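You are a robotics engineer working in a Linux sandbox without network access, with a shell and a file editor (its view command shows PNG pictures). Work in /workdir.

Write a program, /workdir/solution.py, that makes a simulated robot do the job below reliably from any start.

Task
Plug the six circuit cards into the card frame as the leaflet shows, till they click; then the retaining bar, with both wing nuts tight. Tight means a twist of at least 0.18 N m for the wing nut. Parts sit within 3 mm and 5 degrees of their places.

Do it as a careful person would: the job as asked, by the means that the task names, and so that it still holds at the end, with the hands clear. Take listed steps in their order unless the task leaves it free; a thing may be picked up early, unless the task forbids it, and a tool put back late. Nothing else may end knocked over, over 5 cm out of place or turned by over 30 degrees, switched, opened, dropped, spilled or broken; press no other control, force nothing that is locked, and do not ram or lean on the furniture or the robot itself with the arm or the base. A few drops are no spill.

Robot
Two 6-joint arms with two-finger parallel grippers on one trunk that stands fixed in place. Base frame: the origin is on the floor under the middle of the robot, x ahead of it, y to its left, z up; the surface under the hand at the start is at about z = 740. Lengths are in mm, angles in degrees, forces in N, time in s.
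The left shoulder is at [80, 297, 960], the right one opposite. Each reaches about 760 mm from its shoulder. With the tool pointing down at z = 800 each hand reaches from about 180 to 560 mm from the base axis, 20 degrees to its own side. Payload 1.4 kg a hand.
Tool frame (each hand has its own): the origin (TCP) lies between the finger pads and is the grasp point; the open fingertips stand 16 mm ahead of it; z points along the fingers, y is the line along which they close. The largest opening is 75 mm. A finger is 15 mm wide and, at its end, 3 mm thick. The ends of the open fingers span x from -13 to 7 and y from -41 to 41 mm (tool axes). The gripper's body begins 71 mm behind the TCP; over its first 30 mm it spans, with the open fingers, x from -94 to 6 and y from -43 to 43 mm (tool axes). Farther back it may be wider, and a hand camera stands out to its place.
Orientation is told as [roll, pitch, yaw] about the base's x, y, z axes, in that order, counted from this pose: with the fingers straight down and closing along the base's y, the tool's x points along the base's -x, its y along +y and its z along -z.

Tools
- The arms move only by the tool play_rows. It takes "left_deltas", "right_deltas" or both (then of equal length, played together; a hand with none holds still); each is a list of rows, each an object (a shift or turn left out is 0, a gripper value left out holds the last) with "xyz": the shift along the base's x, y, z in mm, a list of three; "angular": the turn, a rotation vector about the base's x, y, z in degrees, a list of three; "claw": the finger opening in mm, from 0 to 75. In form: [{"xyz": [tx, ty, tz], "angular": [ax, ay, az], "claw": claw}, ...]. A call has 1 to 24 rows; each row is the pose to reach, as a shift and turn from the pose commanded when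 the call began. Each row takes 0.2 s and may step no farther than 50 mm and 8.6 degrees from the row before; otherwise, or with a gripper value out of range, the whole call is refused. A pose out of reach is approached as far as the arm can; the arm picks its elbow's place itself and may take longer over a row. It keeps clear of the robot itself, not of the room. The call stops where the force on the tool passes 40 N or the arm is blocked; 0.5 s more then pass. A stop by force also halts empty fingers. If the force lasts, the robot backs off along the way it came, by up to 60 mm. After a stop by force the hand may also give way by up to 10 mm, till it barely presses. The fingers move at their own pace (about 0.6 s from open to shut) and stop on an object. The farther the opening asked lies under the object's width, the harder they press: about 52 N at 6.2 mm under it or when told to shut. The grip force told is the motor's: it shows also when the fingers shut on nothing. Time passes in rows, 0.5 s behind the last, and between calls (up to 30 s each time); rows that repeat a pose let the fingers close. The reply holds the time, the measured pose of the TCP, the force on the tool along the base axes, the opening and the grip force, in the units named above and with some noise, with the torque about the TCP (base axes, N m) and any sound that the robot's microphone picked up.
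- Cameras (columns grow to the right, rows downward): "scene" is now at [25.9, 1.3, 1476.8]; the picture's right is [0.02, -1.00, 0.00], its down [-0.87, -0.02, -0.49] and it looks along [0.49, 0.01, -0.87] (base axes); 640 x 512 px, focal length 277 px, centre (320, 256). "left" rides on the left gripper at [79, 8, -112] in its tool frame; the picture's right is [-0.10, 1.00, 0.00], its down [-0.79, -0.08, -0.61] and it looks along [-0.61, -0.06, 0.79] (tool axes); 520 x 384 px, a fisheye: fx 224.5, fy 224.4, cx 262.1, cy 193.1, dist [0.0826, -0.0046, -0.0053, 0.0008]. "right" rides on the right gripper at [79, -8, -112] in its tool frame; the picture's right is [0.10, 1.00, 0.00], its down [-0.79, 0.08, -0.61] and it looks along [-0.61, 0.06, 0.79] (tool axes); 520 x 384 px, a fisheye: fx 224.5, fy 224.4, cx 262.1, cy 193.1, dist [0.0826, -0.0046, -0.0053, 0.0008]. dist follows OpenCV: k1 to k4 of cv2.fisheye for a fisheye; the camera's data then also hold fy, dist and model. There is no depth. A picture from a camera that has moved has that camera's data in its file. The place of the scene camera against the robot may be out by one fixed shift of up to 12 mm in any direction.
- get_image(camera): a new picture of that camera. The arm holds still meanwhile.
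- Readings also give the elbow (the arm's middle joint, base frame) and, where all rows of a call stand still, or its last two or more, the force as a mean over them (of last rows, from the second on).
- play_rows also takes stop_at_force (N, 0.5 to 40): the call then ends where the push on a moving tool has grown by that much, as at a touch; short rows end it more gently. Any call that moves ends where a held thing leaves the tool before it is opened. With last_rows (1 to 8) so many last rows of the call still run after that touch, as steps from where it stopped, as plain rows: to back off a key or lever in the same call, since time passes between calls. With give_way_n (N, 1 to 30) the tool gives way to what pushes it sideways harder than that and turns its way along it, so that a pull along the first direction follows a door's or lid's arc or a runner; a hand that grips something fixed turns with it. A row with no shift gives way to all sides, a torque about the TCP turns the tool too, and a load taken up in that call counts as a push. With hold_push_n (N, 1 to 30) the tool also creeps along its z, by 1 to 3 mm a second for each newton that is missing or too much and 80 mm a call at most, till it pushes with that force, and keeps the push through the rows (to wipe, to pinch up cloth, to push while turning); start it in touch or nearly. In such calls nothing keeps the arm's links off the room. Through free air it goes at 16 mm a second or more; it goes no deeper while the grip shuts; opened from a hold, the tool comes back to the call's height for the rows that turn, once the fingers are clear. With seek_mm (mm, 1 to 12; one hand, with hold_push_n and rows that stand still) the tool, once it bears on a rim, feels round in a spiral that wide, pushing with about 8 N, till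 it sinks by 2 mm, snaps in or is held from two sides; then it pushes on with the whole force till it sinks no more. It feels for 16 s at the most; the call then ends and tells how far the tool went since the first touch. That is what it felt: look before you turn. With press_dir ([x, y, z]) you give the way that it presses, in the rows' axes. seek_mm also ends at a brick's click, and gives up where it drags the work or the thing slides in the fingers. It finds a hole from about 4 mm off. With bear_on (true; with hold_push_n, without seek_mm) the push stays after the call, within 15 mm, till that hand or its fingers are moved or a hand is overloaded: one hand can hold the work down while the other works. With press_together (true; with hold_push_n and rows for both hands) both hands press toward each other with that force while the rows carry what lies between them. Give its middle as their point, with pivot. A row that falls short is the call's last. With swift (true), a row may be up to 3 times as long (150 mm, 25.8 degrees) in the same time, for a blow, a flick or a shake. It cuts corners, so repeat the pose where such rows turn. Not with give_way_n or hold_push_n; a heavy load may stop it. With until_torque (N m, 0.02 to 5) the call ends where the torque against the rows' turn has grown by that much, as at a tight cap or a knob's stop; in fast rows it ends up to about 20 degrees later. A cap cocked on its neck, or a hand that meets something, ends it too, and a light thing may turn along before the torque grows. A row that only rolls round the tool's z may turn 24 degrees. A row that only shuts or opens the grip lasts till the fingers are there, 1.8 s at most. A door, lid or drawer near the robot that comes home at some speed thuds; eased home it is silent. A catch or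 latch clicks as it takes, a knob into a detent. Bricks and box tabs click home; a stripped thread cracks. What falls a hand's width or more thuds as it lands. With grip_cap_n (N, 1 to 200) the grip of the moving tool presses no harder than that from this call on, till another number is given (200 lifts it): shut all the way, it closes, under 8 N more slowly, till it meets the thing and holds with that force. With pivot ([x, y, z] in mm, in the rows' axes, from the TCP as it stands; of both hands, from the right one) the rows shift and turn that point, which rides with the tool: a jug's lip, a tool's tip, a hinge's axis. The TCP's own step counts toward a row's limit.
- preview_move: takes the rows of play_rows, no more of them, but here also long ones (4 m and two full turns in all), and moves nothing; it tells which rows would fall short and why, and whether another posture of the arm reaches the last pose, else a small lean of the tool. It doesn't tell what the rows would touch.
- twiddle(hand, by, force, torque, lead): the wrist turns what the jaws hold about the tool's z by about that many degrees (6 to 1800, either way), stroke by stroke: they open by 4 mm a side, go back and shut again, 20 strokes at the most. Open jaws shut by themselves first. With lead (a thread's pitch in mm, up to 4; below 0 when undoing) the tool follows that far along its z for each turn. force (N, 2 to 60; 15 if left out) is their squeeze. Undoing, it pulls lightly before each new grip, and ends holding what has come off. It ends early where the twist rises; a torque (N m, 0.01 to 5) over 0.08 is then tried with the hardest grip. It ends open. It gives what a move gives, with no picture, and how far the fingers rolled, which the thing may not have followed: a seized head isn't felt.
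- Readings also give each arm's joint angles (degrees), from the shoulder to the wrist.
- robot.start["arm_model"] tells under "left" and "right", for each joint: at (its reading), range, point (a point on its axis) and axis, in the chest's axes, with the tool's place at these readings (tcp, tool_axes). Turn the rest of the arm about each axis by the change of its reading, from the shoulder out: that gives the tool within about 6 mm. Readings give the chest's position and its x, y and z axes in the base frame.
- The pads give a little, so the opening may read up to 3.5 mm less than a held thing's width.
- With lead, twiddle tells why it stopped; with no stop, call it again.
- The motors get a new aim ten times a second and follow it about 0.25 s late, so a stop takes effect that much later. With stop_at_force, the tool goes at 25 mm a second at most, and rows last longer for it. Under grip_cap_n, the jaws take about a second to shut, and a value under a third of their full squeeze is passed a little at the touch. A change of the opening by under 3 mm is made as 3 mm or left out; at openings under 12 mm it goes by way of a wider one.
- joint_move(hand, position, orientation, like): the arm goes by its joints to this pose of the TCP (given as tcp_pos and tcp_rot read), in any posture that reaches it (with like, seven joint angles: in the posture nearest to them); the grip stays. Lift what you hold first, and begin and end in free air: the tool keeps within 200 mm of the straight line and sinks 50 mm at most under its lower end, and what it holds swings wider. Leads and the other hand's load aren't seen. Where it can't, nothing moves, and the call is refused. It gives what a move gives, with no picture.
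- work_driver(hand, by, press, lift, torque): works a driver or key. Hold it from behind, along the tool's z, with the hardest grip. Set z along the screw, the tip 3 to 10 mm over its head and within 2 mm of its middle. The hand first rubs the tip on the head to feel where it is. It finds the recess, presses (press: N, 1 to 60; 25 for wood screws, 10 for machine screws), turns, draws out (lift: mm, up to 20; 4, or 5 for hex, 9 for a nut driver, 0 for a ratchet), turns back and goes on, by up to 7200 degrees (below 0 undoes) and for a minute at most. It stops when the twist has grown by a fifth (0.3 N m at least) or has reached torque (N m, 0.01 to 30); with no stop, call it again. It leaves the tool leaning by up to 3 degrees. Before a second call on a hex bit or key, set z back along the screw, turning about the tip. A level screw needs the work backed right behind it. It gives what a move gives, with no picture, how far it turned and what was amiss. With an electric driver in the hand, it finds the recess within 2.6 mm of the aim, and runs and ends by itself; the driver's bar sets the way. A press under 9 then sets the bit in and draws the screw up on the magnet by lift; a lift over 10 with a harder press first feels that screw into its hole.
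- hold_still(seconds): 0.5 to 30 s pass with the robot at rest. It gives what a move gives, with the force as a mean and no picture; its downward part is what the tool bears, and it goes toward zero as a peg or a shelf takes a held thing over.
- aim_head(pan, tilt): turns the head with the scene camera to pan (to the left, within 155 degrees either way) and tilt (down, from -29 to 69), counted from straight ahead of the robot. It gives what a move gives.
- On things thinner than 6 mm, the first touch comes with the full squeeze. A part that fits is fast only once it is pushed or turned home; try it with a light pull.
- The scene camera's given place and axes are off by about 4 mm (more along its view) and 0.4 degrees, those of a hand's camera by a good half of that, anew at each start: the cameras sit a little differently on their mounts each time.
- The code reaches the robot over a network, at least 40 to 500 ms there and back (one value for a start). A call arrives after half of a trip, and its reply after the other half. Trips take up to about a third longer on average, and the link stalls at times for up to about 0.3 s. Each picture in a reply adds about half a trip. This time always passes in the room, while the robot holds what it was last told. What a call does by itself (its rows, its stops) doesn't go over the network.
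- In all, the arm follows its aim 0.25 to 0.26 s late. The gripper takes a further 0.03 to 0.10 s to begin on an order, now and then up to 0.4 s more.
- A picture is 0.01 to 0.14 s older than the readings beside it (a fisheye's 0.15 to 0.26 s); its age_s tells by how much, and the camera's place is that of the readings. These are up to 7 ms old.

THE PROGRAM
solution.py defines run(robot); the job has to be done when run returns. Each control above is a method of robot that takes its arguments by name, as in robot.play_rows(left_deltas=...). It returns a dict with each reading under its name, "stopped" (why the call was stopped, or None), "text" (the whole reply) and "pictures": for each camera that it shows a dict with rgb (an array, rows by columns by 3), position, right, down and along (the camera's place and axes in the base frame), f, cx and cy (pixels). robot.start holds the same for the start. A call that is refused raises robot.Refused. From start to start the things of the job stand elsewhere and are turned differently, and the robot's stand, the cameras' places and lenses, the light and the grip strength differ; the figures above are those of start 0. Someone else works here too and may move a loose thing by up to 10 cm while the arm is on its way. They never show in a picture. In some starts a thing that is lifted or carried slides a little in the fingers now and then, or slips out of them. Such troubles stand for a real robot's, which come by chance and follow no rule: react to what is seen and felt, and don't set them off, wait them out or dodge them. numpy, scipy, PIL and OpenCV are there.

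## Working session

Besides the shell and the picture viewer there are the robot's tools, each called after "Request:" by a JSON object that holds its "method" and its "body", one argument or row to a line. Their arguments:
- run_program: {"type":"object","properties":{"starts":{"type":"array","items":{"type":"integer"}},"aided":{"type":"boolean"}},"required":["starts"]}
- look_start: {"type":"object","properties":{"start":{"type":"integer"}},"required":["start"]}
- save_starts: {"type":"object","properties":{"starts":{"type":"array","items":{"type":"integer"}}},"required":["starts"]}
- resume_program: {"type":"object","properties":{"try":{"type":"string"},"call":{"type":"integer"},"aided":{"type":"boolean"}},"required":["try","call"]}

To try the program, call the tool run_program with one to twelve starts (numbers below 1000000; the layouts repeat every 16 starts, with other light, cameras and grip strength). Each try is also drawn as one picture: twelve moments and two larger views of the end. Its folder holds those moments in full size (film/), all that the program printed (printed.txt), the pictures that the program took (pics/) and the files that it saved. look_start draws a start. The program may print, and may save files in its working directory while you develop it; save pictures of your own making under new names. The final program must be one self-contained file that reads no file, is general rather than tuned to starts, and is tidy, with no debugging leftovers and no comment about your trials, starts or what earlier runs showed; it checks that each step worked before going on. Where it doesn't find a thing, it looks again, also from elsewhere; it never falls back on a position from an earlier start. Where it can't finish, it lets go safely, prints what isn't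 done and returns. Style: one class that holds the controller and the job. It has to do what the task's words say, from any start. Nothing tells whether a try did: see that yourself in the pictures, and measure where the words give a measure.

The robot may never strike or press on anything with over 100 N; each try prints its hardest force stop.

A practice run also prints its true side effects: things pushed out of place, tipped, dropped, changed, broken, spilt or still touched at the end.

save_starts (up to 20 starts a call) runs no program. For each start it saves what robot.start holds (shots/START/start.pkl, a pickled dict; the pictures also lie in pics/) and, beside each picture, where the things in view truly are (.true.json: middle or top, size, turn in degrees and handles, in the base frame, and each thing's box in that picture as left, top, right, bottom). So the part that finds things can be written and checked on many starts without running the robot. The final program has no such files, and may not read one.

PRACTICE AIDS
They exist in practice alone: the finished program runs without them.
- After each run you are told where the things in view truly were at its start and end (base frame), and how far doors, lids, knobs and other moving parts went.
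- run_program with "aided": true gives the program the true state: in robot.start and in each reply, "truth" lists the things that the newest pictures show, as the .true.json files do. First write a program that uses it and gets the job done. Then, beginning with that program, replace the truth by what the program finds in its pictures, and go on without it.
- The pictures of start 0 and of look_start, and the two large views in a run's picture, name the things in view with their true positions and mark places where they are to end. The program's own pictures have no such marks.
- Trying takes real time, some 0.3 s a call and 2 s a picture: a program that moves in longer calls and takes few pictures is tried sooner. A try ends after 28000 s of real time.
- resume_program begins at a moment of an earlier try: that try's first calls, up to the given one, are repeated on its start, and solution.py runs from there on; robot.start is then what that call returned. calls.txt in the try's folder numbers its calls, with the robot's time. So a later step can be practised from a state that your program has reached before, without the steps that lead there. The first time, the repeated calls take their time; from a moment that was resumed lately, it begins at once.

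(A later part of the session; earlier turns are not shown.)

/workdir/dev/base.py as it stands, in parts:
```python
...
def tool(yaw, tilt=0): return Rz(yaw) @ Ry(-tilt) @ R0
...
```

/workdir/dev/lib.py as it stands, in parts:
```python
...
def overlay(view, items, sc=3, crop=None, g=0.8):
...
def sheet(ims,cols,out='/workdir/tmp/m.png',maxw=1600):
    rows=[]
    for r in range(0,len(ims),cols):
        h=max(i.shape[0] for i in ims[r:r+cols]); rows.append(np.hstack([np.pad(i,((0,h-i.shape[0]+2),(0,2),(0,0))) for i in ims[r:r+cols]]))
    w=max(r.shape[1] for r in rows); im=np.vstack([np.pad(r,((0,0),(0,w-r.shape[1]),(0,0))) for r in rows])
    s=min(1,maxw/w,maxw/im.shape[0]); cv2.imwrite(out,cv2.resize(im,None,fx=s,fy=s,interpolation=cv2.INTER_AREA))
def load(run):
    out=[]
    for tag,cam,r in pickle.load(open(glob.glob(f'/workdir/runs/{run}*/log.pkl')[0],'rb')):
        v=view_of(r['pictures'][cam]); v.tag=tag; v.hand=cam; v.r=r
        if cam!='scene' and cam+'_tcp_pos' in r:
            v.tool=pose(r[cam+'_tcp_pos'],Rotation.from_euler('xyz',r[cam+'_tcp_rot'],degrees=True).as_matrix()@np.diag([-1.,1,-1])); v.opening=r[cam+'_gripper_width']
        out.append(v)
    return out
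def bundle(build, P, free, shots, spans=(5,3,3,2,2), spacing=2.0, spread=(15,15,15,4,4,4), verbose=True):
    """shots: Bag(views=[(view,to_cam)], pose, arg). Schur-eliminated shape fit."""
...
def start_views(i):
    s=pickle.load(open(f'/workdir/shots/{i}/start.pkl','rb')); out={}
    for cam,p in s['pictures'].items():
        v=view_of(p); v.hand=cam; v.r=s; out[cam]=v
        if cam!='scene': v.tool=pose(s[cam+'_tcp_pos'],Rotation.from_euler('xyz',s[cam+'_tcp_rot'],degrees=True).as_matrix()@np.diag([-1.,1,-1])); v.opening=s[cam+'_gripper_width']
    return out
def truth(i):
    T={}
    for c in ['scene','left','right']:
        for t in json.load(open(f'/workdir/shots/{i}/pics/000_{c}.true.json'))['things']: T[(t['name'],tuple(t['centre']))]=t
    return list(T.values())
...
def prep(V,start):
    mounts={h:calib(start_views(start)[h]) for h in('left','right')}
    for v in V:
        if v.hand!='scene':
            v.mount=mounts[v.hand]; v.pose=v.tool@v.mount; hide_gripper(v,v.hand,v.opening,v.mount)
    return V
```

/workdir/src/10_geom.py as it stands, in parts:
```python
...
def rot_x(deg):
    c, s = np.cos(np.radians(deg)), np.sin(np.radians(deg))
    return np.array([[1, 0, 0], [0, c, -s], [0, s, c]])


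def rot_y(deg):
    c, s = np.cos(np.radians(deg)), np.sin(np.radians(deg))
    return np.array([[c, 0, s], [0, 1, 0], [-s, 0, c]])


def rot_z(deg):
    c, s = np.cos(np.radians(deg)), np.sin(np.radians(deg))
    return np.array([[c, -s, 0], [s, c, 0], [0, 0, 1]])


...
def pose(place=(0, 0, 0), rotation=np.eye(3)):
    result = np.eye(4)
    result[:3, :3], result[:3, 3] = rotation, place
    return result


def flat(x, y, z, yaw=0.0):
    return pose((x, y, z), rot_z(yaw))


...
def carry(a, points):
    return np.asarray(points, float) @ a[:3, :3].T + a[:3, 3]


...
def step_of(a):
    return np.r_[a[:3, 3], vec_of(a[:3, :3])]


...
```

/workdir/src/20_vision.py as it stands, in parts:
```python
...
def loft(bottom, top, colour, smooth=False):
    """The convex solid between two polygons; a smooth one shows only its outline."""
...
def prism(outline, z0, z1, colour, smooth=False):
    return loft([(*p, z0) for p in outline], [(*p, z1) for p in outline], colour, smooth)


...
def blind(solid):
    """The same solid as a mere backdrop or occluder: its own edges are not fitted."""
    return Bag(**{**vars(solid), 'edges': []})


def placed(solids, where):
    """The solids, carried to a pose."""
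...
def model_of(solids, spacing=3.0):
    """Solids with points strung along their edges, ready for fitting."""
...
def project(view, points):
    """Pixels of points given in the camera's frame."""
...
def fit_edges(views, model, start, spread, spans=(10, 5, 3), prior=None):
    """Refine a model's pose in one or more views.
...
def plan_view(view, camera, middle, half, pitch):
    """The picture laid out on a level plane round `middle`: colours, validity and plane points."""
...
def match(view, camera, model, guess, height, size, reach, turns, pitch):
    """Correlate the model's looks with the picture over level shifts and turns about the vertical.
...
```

View /workdir/tmp/m.png

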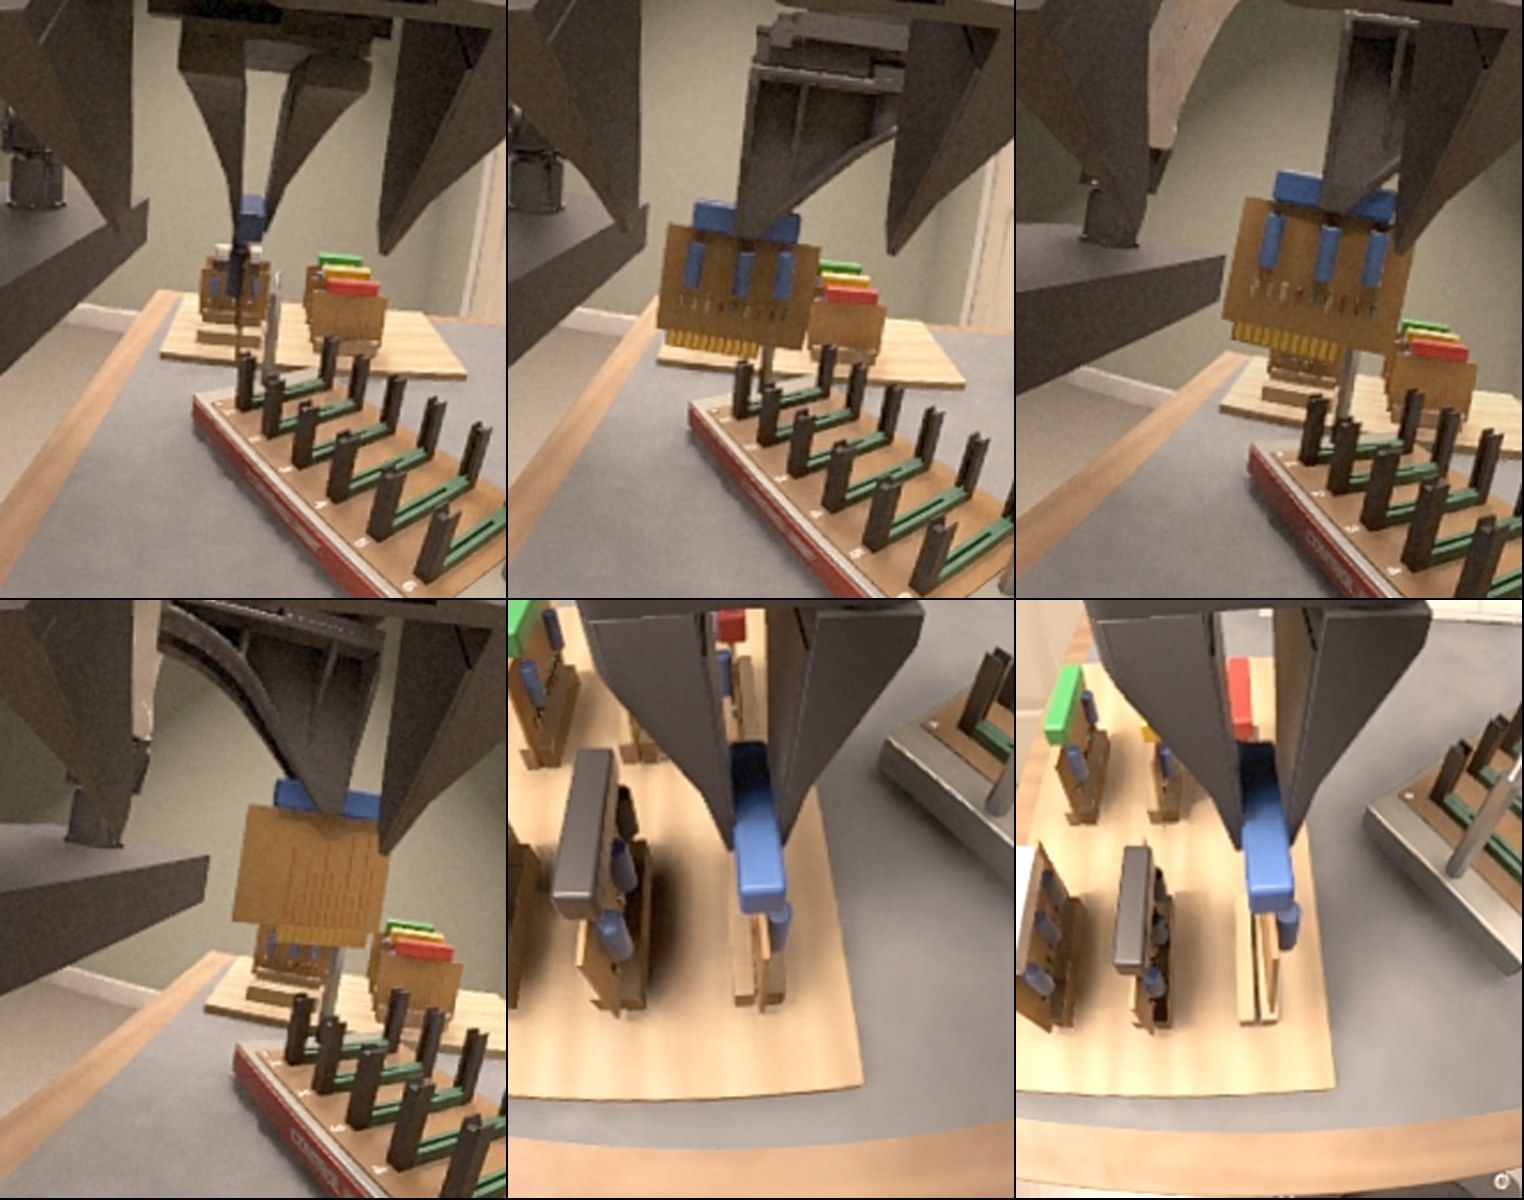

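```bash
cd /workdir; cat > dev/c1.py <<'E'
exec(open('dev/lib.py').read())
COLOURS['card']=(200,130,58,35); COLOURS['strip']=(190,145,95,40)
NAMES=['white','black','blue','green','yellow','red']
P=dict(w=38,th=.8,b0=10,b1=65,h0=-5,h1=7,hw=26,hz0=65,hz1=78,t0=-33,t1=14,ch=1.0,si=1.2,so=7,sl=31,sh=16,BL=155,BW=85)
for n,(x,y) in zip(NAMES,[(-48,-90),(2,-90),(52,-90),(-48,30),(2,30),(47,30)]): P.update({n+'x':x,n+'y':y,n+'l':2.0,n+'d':0,n+'e':0})
def card(P,n):
    P=Bag(**P)
    prof=[(P.h0,P.hz0),(P.h1,P.hz0),(P.h1,P.hz1),(P.h0,P.hz1)]
    return [box((-P.th,P.th),(-P.w,P.w),(P.b0,P.b1),'card'),box((-P.th,P.th),(P.t0,P.t1),(0,P.b0),'gold'),
       loft([(x,-P.hw,z) for x,z in prof],[(x,P.hw,z) for x,z in prof],n)]
def board(Q,kind=0):
    if kind: return card(Q,'blue')
    P=Bag(**Q)
    S=[blind(box((-100,130),(-170,190),(-11,-10),'mat')),box((-P.BW,P.BW),(-P.BL,P.BL),(-10,0),'wood')]
    for n in NAMES:
        T=flat(Q[n+'x'],Q[n+'y'],0,180*(n=='red'))
        S+=placed([box((s*P.si,s*P.so),(-P.sl,P.sl),(0,P.sh),'strip') for s in(-1,1)],T)
        S+=placed(card(Q,n),T@pose((Q[n+'d'],Q[n+'e'],0),rot_y(Q[n+'l'])))
    return S
if __name__=='__main__':
    V=prep(load('007'),0); M=model_of(board(P)); G=flat(391,292,750,-88); shots=[]
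    for i in range(6):
        v=V[i]
        res=match(v,v.pose,M,G,50,150,30,[-4,-2,0,2,4],2.5)
        f=fit_edges([(v,inv(v.pose))],M,res[0][1],[10]*3+[3]*3)
        print(i,res[0][0],f.quality,step_of(inv(G)@f.pose))
        shots.append(Bag(views=[(v,inv(v.pose))],pose=f.pose,i=i,arg=(0,)))
    M1=model_of(card(P,'blue'),2)
    for i,j in((14,13),(15,13),(17,16)):
        v=V[i]; g=V[j].tool@pose((0,0,79),np.array([[0,-1,0],[-1,0,0],[0,0,-1.]]))
        best=max((fit_edges([(v,inv(v.pose))],M1,pose((a,0,b))@g,[10]*3+[4]*3,spans=(14,8,4,3)) for a in(-24,-12,0,12,24) for b in (-20,-10,0,10,20)),key=lambda f:f.quality*f.count**.3)
        print(i,best.quality,step_of(inv(g)@best.pose)); shots.append(Bag(views=[(v,inv(v.pose))],pose=best.pose,i=i,arg=(1,)))
    P=bundle(board,P,[k for k in P if k not in('w','th','hz1','ch')],shots,spans=(6,5,4,4,3,3,3,2,2,2),spacing=2.5)
    pickle.dump((P,shots),open('tmp/c1.pkl','wb'))
    sheet([overlay(V[s.i],[(model_of(board(P,*s.arg),1.5),inv(V[s.i].pose)@s.pose)],4 if s.arg[0] else 2.5) for s in (shots[2],shots[3],shots[6],shots[7],shots[8])],2)
E
time python3 dev/c1.py
```

```text
0 0.6707803606987 0.5241556335189012 [-7.83 -1.44 -2.15 -0.94  0.81 -3.29]
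1 0.8213962316513062 0.5726622917111553 [-5.61  1.11 -1.49 -0.53  1.69 -3.19]
2 0.6950216293334961 0.5579073849437673 [-7.22 -2.54 -0.96 -1.46  0.86 -2.8 ]
3 0.7951172590255737 0.6223907068736728 [-0.06 -5.79 -5.84 -0.99  1.34 -3.28]
4 0.6563031673431396 0.5810702983698777 [-3.75  2.83  0.35 -0.69  0.7  -3.59]
5 0.5348045825958252 0.5205723663303956 [-0.62  2.74  1.05 -0.67  0.66 -3.44]
14 0.6528421126146481 [ 6.46 -6.49 -5.81 -3.48 -3.14 -0.04]
15 0.5926276921838924 [ 6.14 -7.06 -6.67 -4.59 -2.03  0.53]
17 0.6931295159408272 [ 2.31  3.22 -8.82  2.08 -2.1   2.61]
6 q 0.763 rms 0.943 step 2.13
5 q 0.758 rms 0.757 step 0.99
4 q 0.750 rms 0.644 step 1.39
4 q 0.754 rms 0.565 step 0.65
3 q 0.743 rms 0.480 step 0.43
3 q 0.740 rms 0.472 step 0.21
3 q 0.737 rms 0.473 step 0.18
2 q 0.705 rms 0.410 step 0.21
2 q 0.704 rms 0.407 step 0.10
2 q 0.704 rms 0.407 step 0.06
{'w': 38.0, 'th': 0.8, 'b0': 8.68, 'b1': 64.11, 'h0': -6.15, 'h1': 5.31, 'hw': 25.69, 'hz0': 65.7, 'hz1': 78.0, 't0': -31.97, 't1': 14.94, 'ch': 1.0, 'si': 1.49, 'so': 8.92, 'sl': 32.94, 'sh': 15.6, 'BL': 155.43, 'BW': 85.18, 'whitex': -50.15, 'whitey': -90.47, 'whitel': 2.29, 'whited': -0.33, 'whitee': -0.14, 'blackx': 0.05, 'blacky': -90.45, 'blackl': 2.21, 'blackd': -0.24, 'blacke': -0.04, 'bluex': 50.3, 'bluey': -90.41, 'bluel': 2.92, 'blued': -0.99, 'bluee': -0.13, 'greenx': -50.23, 'greeny': 30.34, 'greenl': 2.39, 'greend': -0.25, 'greene': -0.27, 'yellowx': 0.13, 'yellowy': 30.36, 'yellowl': 2.59, 'yellowd': -0.45, 'yellowe': -0.41, 'redx': 50.44, 'redy': 30.31, 'redl': 2.99, 'redd': -1.08, 'rede': 0.19}
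real	0m17.946s
user	0m22.248s
sys	0m0.255s
```

View /workdir/tmp/m.png

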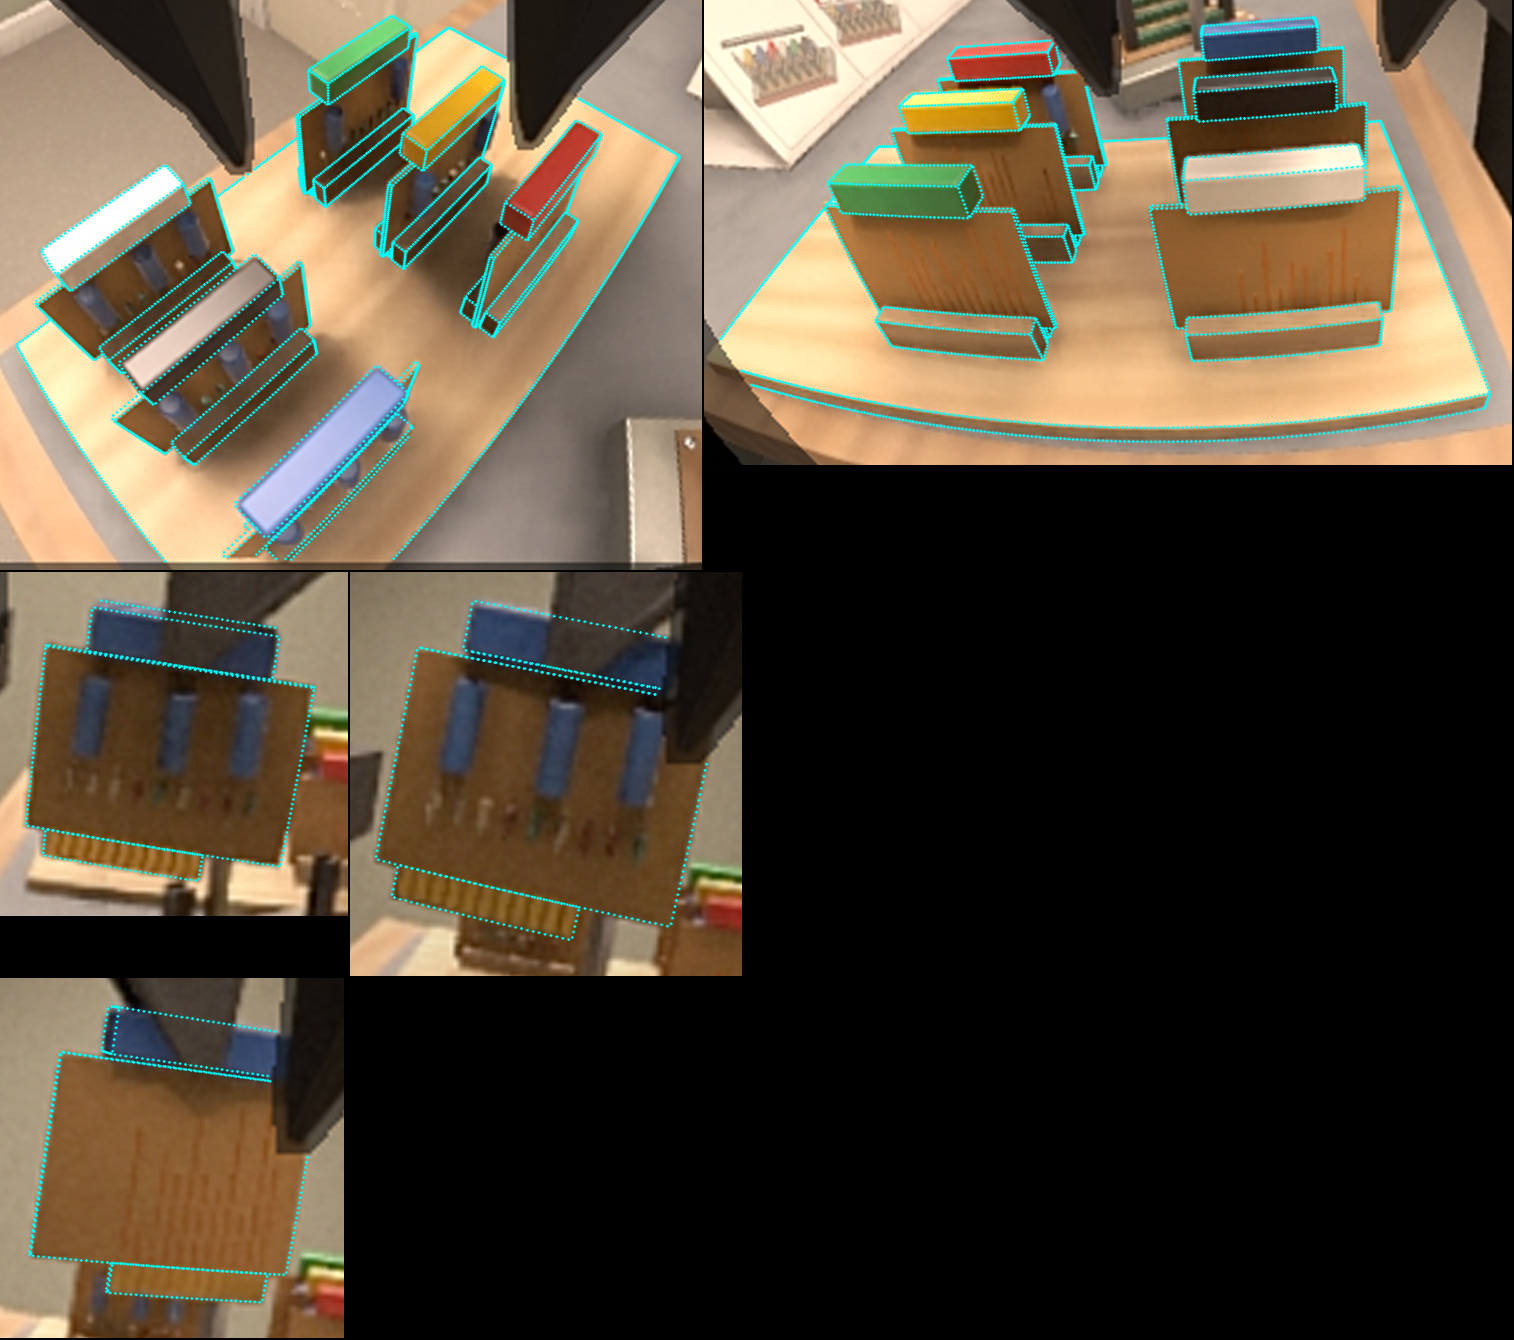

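```bash
cd /workdir; python3 - <<'E'
exec(open('dev/lib.py').read())
V=load('007')
def c(i,x0,y0,w,h,s,g=.9):
    im=(255*(V[i].raw/255.)**g).astype(np.uint8)[::-1,::-1,::-1]
    return cv2.resize(im[y0:y0+h,x0:x0+w],None,fx=s,fy=s,interpolation=cv2.INTER_CUBIC)
sheet([c(i,40,100,440,284,1.7) for i in (24,32,33,34,35,37)],2)
E
```

```text
(no output)
```

View /workdir/tmp/m.png

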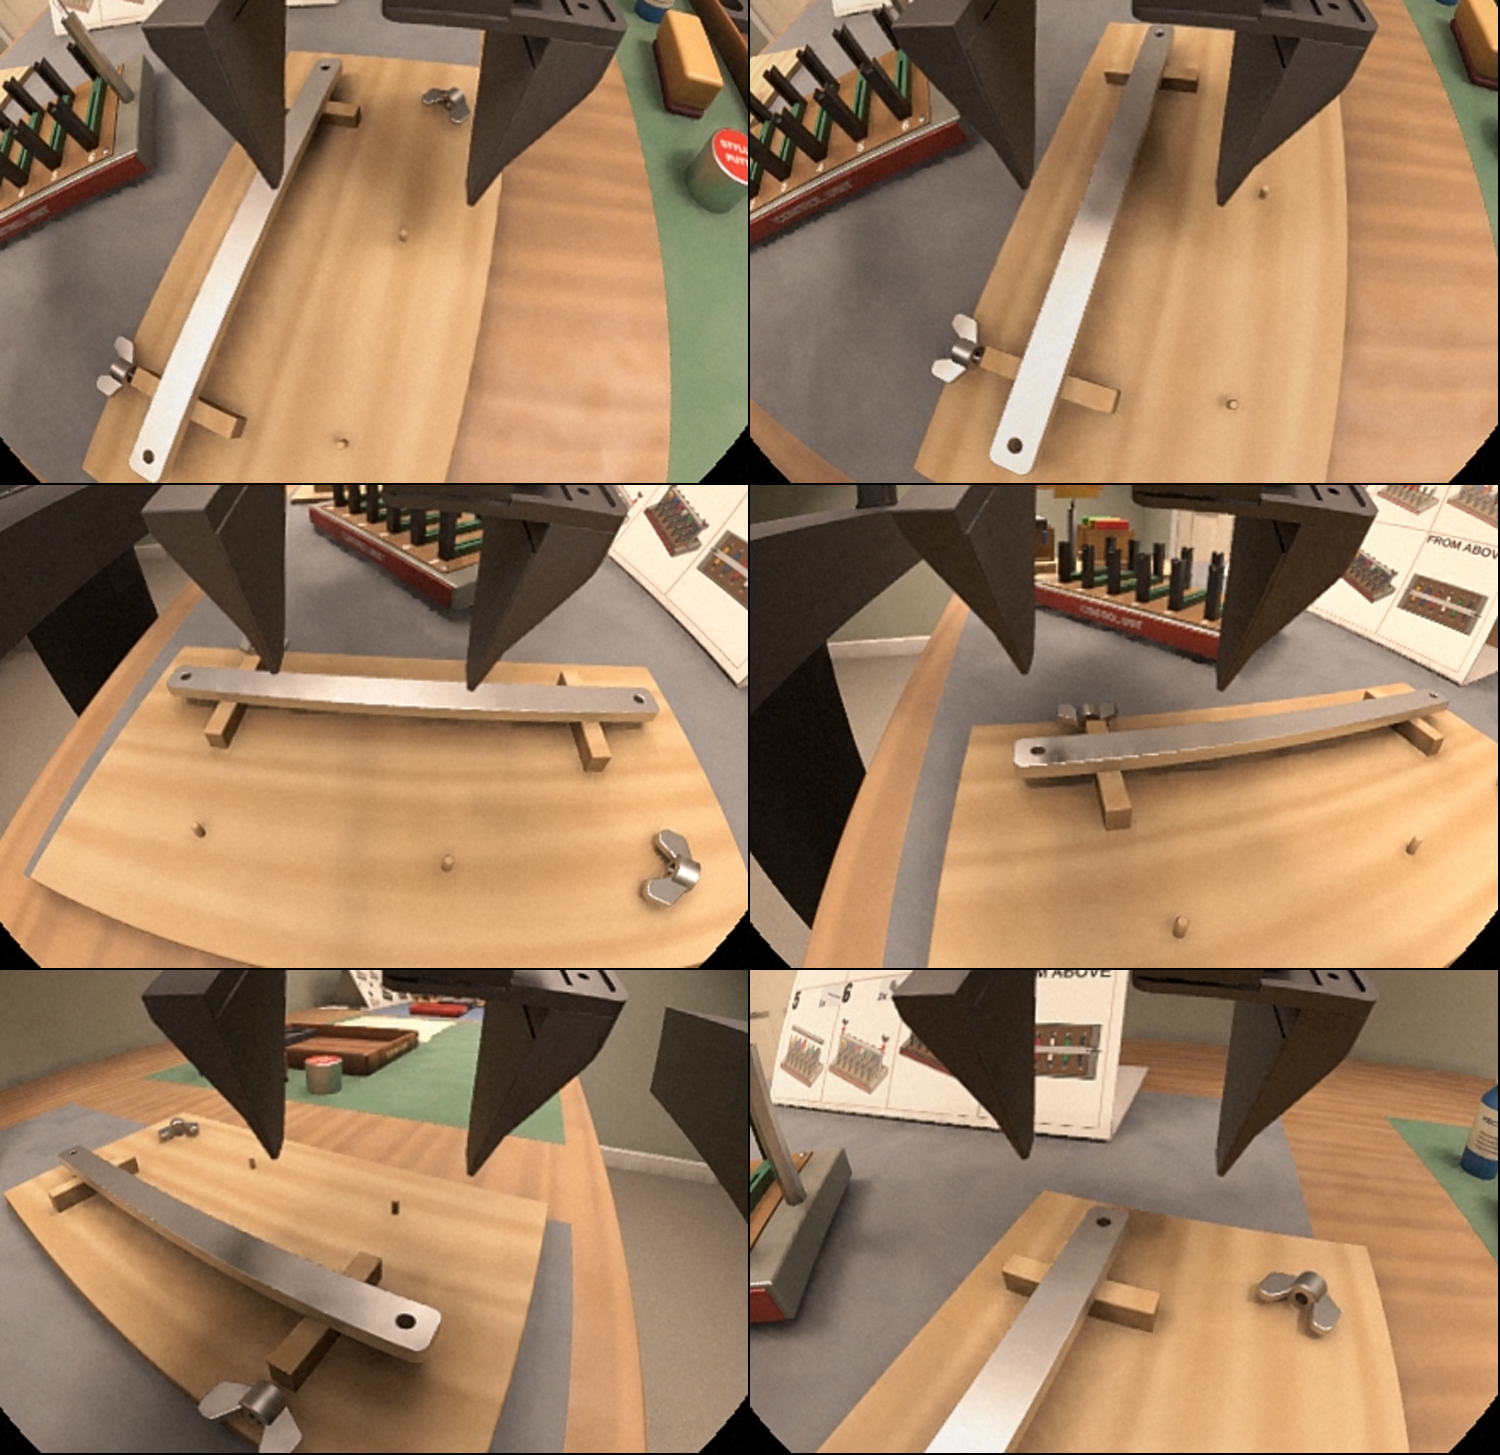

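```bash
cd /workdir; python3 - <<'E'
exec(open('dev/lib.py').read())
V=prep(load('007'),0)
ims=[]
for i in range(25,32):
    v=V[i]; p=project(v,carry(inv(v.pose),[502,-302,756.]))
    # locate darkest/greyest blob near
    im=v.raw; s=(im[...,0]-im[...,2])/(im.sum(2)+30)
    m=((s<0.17)&(v.free>0)).astype(np.uint8); n,l,st,ce=cv2.connectedComponentsWithStats(cv2.morphologyEx(m,cv2.MORPH_CLOSE,np.ones((3,3))))
    k=min((k for k in range(1,n) if st[k,4]>60),key=lambda k:norm(ce[k]-p)); x,y=ce[k].astype(int); print(i,p,ce[k])
    ims.append(cv2.resize(im[y-32:y+32,x-36:x+36].astype(np.uint8)[::-1,::-1,::-1],None,fx=5.5,fy=5.5,interpolation=cv2.INTER_CUBIC))
im=V[35].raw.astype(np.uint8)[::-1,::-1,::-1]; ims.append(cv2.resize(im[320:384,150:222],None,fx=5.5,fy=5.5,interpolation=cv2.INTER_CUBIC))
sheet(ims,4)
E
```

```text
25 [308.94  89.09] [308.47  87.74]
26 [266.21  99.84] [271.65  99.24]
27 [336.8   83.98] [336.36  87.7 ]
28 [241.67  93.64] [249.83  95.37]
29 [324.41  53.34] [327.35  58.63]
30 [281.79 151.93] [283.59 150.95]
31 [339.71  47.37] [341.53  48.73]
```

View /workdir/tmp/m.png

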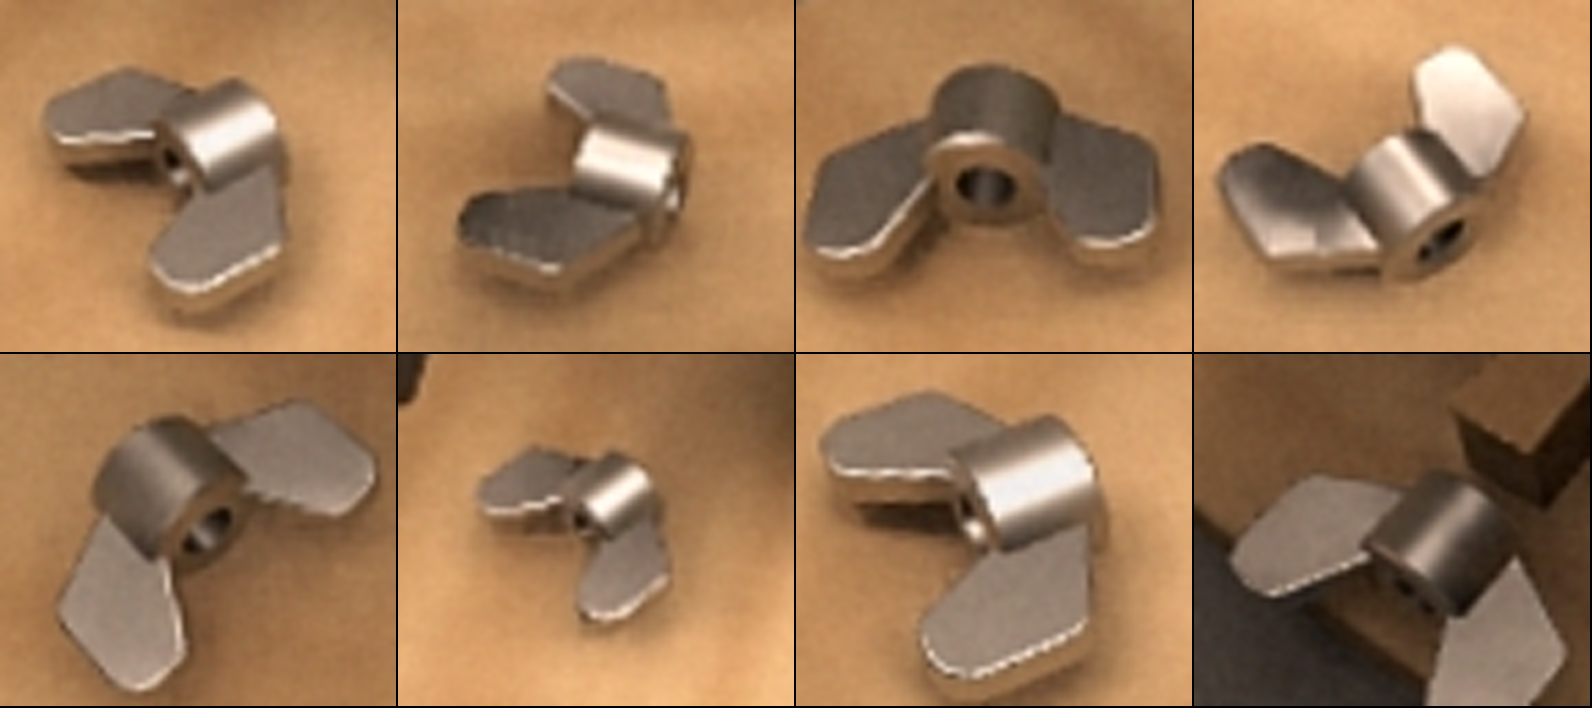

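```bash
cd /workdir; cat > dev/c2.py <<'E'
exec(open('dev/lib.py').read())
COLOURS['strip']=(215,160,100,40); COLOURS['steel']=(150,135,122,110)
P=dict(BL=155,BW=85,bx=-35,by=0,bt=0,bl=128,bw=9,bz0=12,bz1=19,bc=2,hx=118,hr=3.1,rx=-35,ry=90,rw=5,rl=32,ry2=-90,p1x=40,p1y=-80,p2x=40,p2y=20,ph=8,pr=2,
  nx=47,ny=111,nt=-35,nl=0,nr=0,R=6,H=10,wt=2,a0=5.5,b0=1.5,a1=16,b1=8,a2=15.3,b2=17,a3=12.5,b3=19,a4=9.5,b4=17.5,a5=5,b5=9.5,br=2.5,mx=-78,my=-91,mt=-93,ml=0,mr=0)
def nut(P):
    P=Bag(**P); out=[(getattr(P,f'a{i}'),getattr(P,f'b{i}')) for i in range(6)]
    return [rod(0,0,(0,P.H),P.R,'steel'),rod(0,0,(-.02,P.H+.02),P.br,'hole')]+[loft([(s*a,-P.wt,b) for a,b in out],[(s*a,P.wt,b) for a,b in out],'steel') for s in(-1,1)]
def bar(P):
    P=Bag(**P)
    o=[(P.bl,P.bw-P.bc),(P.bl-P.bc,P.bw),(P.bc-P.bl,P.bw),(-P.bl,P.bw-P.bc)]; o+=[(x,-y) for x,y in o[::-1]]
    return [prism(o,P.bz0,P.bz1,'steel')]+[rod(s*P.hx,0,(P.bz1-.1,P.bz1+.02),P.hr,'hole') for s in(-1,1)]
def lie(x,y,t,l,r): return flat(x,y,6,t)@pose((0,0,0),rot_x(90+l)@rot_z(r))@pose((0,0,-9.5))
def board(Q):
    P=Bag(**Q)
    S=[blind(box((-130,85),(-170,190),(-11,-10),'mat')),box((-P.BW,P.BW),(-P.BL,P.BL),(-10,0),'wood')]
    S+=[box((P.rx-P.rl,P.rx+P.rl),(y-P.rw,y+P.rw),(0,12),'strip') for y in(P.ry,P.ry2)]
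    S+=[rod(x,y,(0,P.ph),P.pr,'strip') for x,y in((P.p1x,P.p1y),(P.p2x,P.p2y))]
    return S+placed(bar(Q),flat(P.bx,P.by,0,90+P.bt))+placed(nut(Q),lie(P.nx,P.ny,P.nt,P.nl,P.nr))+placed(nut(Q),lie(P.mx,P.my,P.mt,P.ml,P.mr))
if __name__=='__main__':
    V=prep(load('007'),0); M=model_of(board(P)); G=flat(395,-247,750,-94); shots=[]
    print(carry(inv(G),[[502,-302,756],[309,-161,756],[398,-212,765]]))
    for i in range(24,38):
        v=V[i]
        f=max((fit_edges([(v,inv(v.pose))],M,G@pose((a,b,0)),[10]*3+[3]*3,spans=(20,14,8,5)) for a in (-6,0,6) for b in (-6,0,6)),key=lambda f:f.quality)
        print(i,'%.2f'%f.quality,step_of(inv(G)@f.pose))
        shots.append(Bag(views=[(v,inv(v.pose))],pose=f.pose,i=i))
    sheet([overlay(V[s.i],[(model_of(board(P),1.5),inv(V[s.i].pose)@s.pose)],1.7) for s in (shots[0],shots[9],shots[10],shots[13])],2)
E
time python3 dev/c2.py
```

```text
[[ 47.4  110.58   6.  ]
 [-79.79 -91.79   6.  ]
 [-35.12   0.55  15.  ]]
24 0.71 [-0.77 -1.49 -0.23 -1.51 -1.46 -0.9 ]
25 0.72 [-4.13  1.92  0.47 -1.53 -0.04 -1.3 ]
26 0.68 [-3.58 -1.87  1.3  -1.86 -0.33 -0.83]
27 0.71 [-3.33  2.22  0.35 -0.8  -0.35 -1.78]
28 0.75 [-0.79 -3.66  2.11 -1.87 -1.09 -0.82]
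29 0.78 [ 2.08  2.82 -3.1  -0.24 -0.21 -0.9 ]
30 0.72 [-3.98  0.51  0.15 -1.4  -0.69 -0.9 ]
31 0.74 [-5.24  2.28  1.88 -1.61  0.17 -1.17]
32 0.68 [ 0.94 -3.14 -0.02 -1.26 -1.29 -0.93]
33 0.75 [ 0.91 -2.52 -1.21 -1.46 -0.96 -0.86]
34 0.73 [ 2.78 -2.39 -4.82 -1.74 -0.79 -1.18]
35 0.70 [ 3.46  2.5  -1.32 -0.26 -1.02 -0.7 ]
36 0.74 [ 2.24 -0.5  -3.24 -0.89 -0.83 -1.22]
37 0.69 [-3.02  0.24 -1.1  -1.03 -0.37 -1.64]
real	0m5.454s
user	0m5.529s
sys	0m0.124s
```

View /workdir/tmp/m.png

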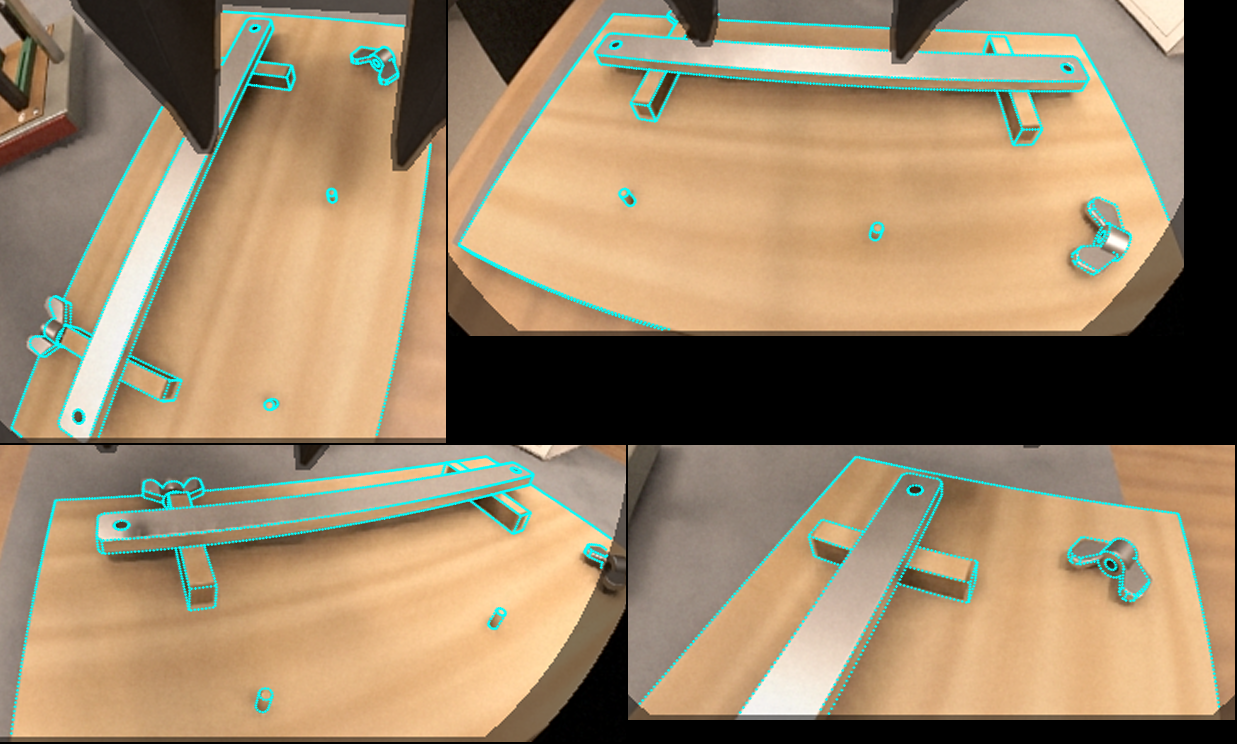

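```bash
cd /workdir; cat >> dev/c2.py <<'E'
    P=bundle(board,P,[k for k in P if k not in('BL','bc','bz0','wt','b3')],shots,spans=(6,5,4,4,3,3,3,2,2,2),spacing=1.5,verbose=False)
    pickle.dump((P,shots),open('tmp/c2.pkl','wb'))
    M=model_of(board(P),.6); ims=[]
    for s in shots[1:8]+[shots[11]]:
        v=V[s.i]; p=project(v,carry(inv(v.pose)@s.pose,[P['nx'],P['ny'],6] if s.i!=35 else [P['mx'],P['my'],6])).astype(int)
        ims.append(overlay(v,[(M,inv(v.pose)@s.pose)],5.5,crop=(p[0]-36,max(p[1]-32,0),p[0]+36,p[1]+32)))
    sheet(ims,4)
E
time python3 dev/c2.py | tail -1; python3 -c "
import pickle;print({k:round(float(v),2) for k,v in pickle.load(open('tmp/f2.pkl','rb'))[0].items()})"
```

```text
{'BL': 155.0, 'BW': 84.81, 'bx': -35.12, 'by': 0.17, 'bt': 0.0, 'bl': 128.09, 'bw': 9.03, 'bz0': 12.0, 'bz1': 19.21, 'bc': 2.0, 'hx': 118.38, 'hr': 2.94, 'rx': -35.15, 'ry': 90.59, 'rw': 4.77, 'rl': 29.82, 'ry2': -90.1, 'p1x': 40.12, 'p1y': -80.08, 'p2x': 39.93, 'p2y': 20.3, 'ph': 8.45, 'pr': 1.79, 'nx': 47.22, 'ny': 110.21, 'nt': -31.71, 'nl': 1.75, 'nr': -0.31, 'R': 6.54, 'H': 9.32, 'wt': 2.0, 'a0': 6.37, 'b0': 1.67, 'a1': 15.91, 'b1': 6.82, 'a2': 15.52, 'b2': 17.48, 'a3': 11.91, 'b3': 19.0, 'a4': 8.63, 'b4': 18.28, 'a5': 5.38, 'b5': 10.16, 'br': 2.94, 'mx': -80.53, 'my': -92.21, 'mt': -92.63, 'ml': 1.53, 'mr': -0.89}
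{'L': 128.0, 'yf': -61.02, 'yb': 60.89, 'h': 29.77, 'px': 108.6, 'py': 56.27, 'ph': 32.94, 'pitch': 36.25, 'x0': 0.04, 'cw': 5.04, 'ch': 40.93, 'gw': 4.9, 'gi': 34.22, 'go': 43.3, 'gh': 78.76, 'sx': 118.81, 'pr': 6.07, 'ps': 112.5, 's0': -34.39, 's1': 16.69, 'sw': 1.44, 'gs': 1.2, 'gf': 72.74, 'gt': 4.08, 'wi': 40.95, 'wf': 68.0, 'wt': 43.39, 'wh': 75.82, 'top': 129.56, 'sr': 1.76, 'tr': 1.88, 'cz': 129.54, 'z0': 0.0, 'pz0': 1.93, 'pz1': 29.4, 'pL': 127.99}
real	0m19.131s
user	0m23.197s
sys	0m0.232s
```

View /workdir/tmp/m.png

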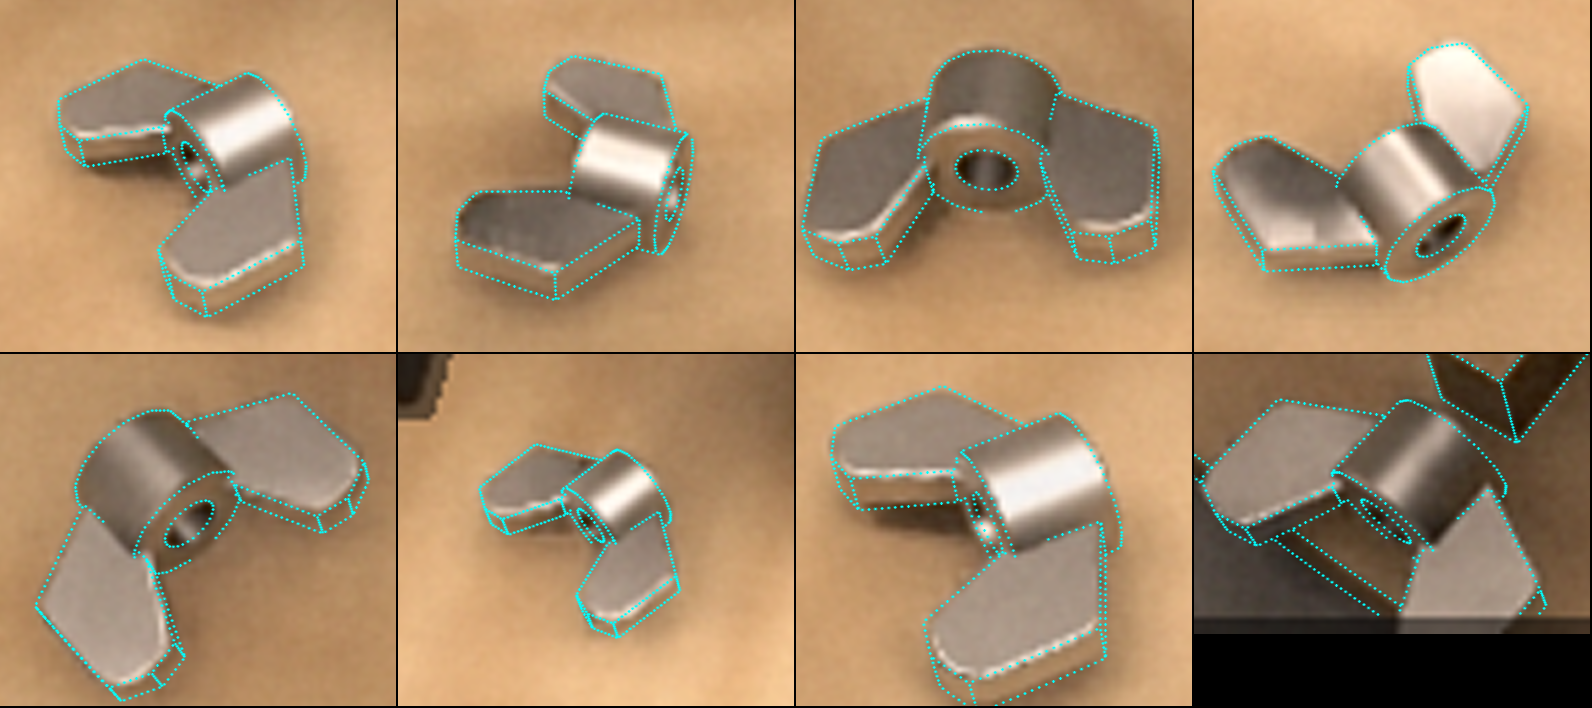

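```bash
cd /workdir; cat > dev/lay.py <<'E'
exec(open('dev/lib.py').read())
W=900; ims=[]
for i in range(16):
    T=truth(i); g=lambda n:[t for t in T if n in t['name']]
    f,s,c=g('card frame')[0],g('slotted')[0],g('clamp board')[0]
    print(i,'F',f['centre'][:2],f['yaw'],'S',s['centre'][:2],s['yaw'],'C',c['centre'][:2],c['yaw'],'N',[(n['centre'],n['yaw'],n['tilt']) for n in g('nut')])
    v=start_views(i)['scene']
    im,val,pts=plan_view(v,v.pose,np.array([420,0,745.]),480,2.5)
    im=im.astype(np.uint8)[::-1,::-1,::-1][50:-60].copy()
    for y in (300,-300):
        cv2.circle(im,(int((480-y)/2.5),int((900-60)/2.5)-50),int(460/2.5),(255,255,0),1)
    cv2.putText(im,str(i),(5,20),0,.7,(0,255,255),2); ims.append(im)
sheet(ims,4)
E
python3 dev/lay.py | sed 's/\.0//g'
```

```text
0 F [412, 32] -55 S [391, 292] -88 C [395, -247] -94 N [([309, -161, 756], 174, 90), ([502, -302, 756], -125, 90)]
1 F [443, 101] 168 S [437, 314] -91 C [415, -202] -90 N [([534, -208, 756], -78, 90), ([464, -244, 756], -142, 90)]
2 F [442, 33] -131 S [491, 278] -91 C [476, -236] -95 N [([517, -160, 756], -137, 90), ([334, -309, 756], -123, 90)]
3 F [495, -63] -50 S [489, 185] -87 C [493, -324] -96 N [([490, -209, 746], -1, 115), ([522, -401, 756], -1, 90)]
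4 F [402, -33] 83 S [501, 224] -91 C [477, -276] -87 N [([366, -297, 756], 19, 90), ([457, -317, 756], -3, 90)]
5 F [304, 74] -33 S [316, 318] -89 C [348, -161] -94 N [([187, -162, 749], 33, 75), ([269, -230, 756], 71, 90)]
6 F [395, 10] 162 S [386, 239] -92 C [370, -316] -84 N [([475, -330, 756], 104, 90), ([303, -244, 756], 85, 90)]
7 F [462, -70] 97 S [493, 181] -95 C [491, -321] -91 N [([519, -326, 756], -13, 90), ([344, -352, 756], 160, 90)]
8 F [426, 61] 148 S [443, 308] -96 C [425, -208] -100 N [([480, -243, 756], -114, 90), ([305, -244, 756], -164, 90)]
9 F [452, 140] -175 S [497, 323] -92 C [490, -170] -90 N [([329, -181, 749], 137, 75), ([432, -79, 749], -40, 76)]
10 F [392, -31] -115 S [423, 236] -94 C [424, -284] -89 N [([312, -296, 756], 51, 90), ([383, -298, 756], 169, 90)]Traceback (most recent call last):
  File "/workdir/dev/lay.py", line 5, in <module>
    f,s,c=g('card frame')[0],g('slotted')[0],g('clamp board')[0]
                             ~~~~~~~~~~~~^^^
IndexError: list index out of range
```

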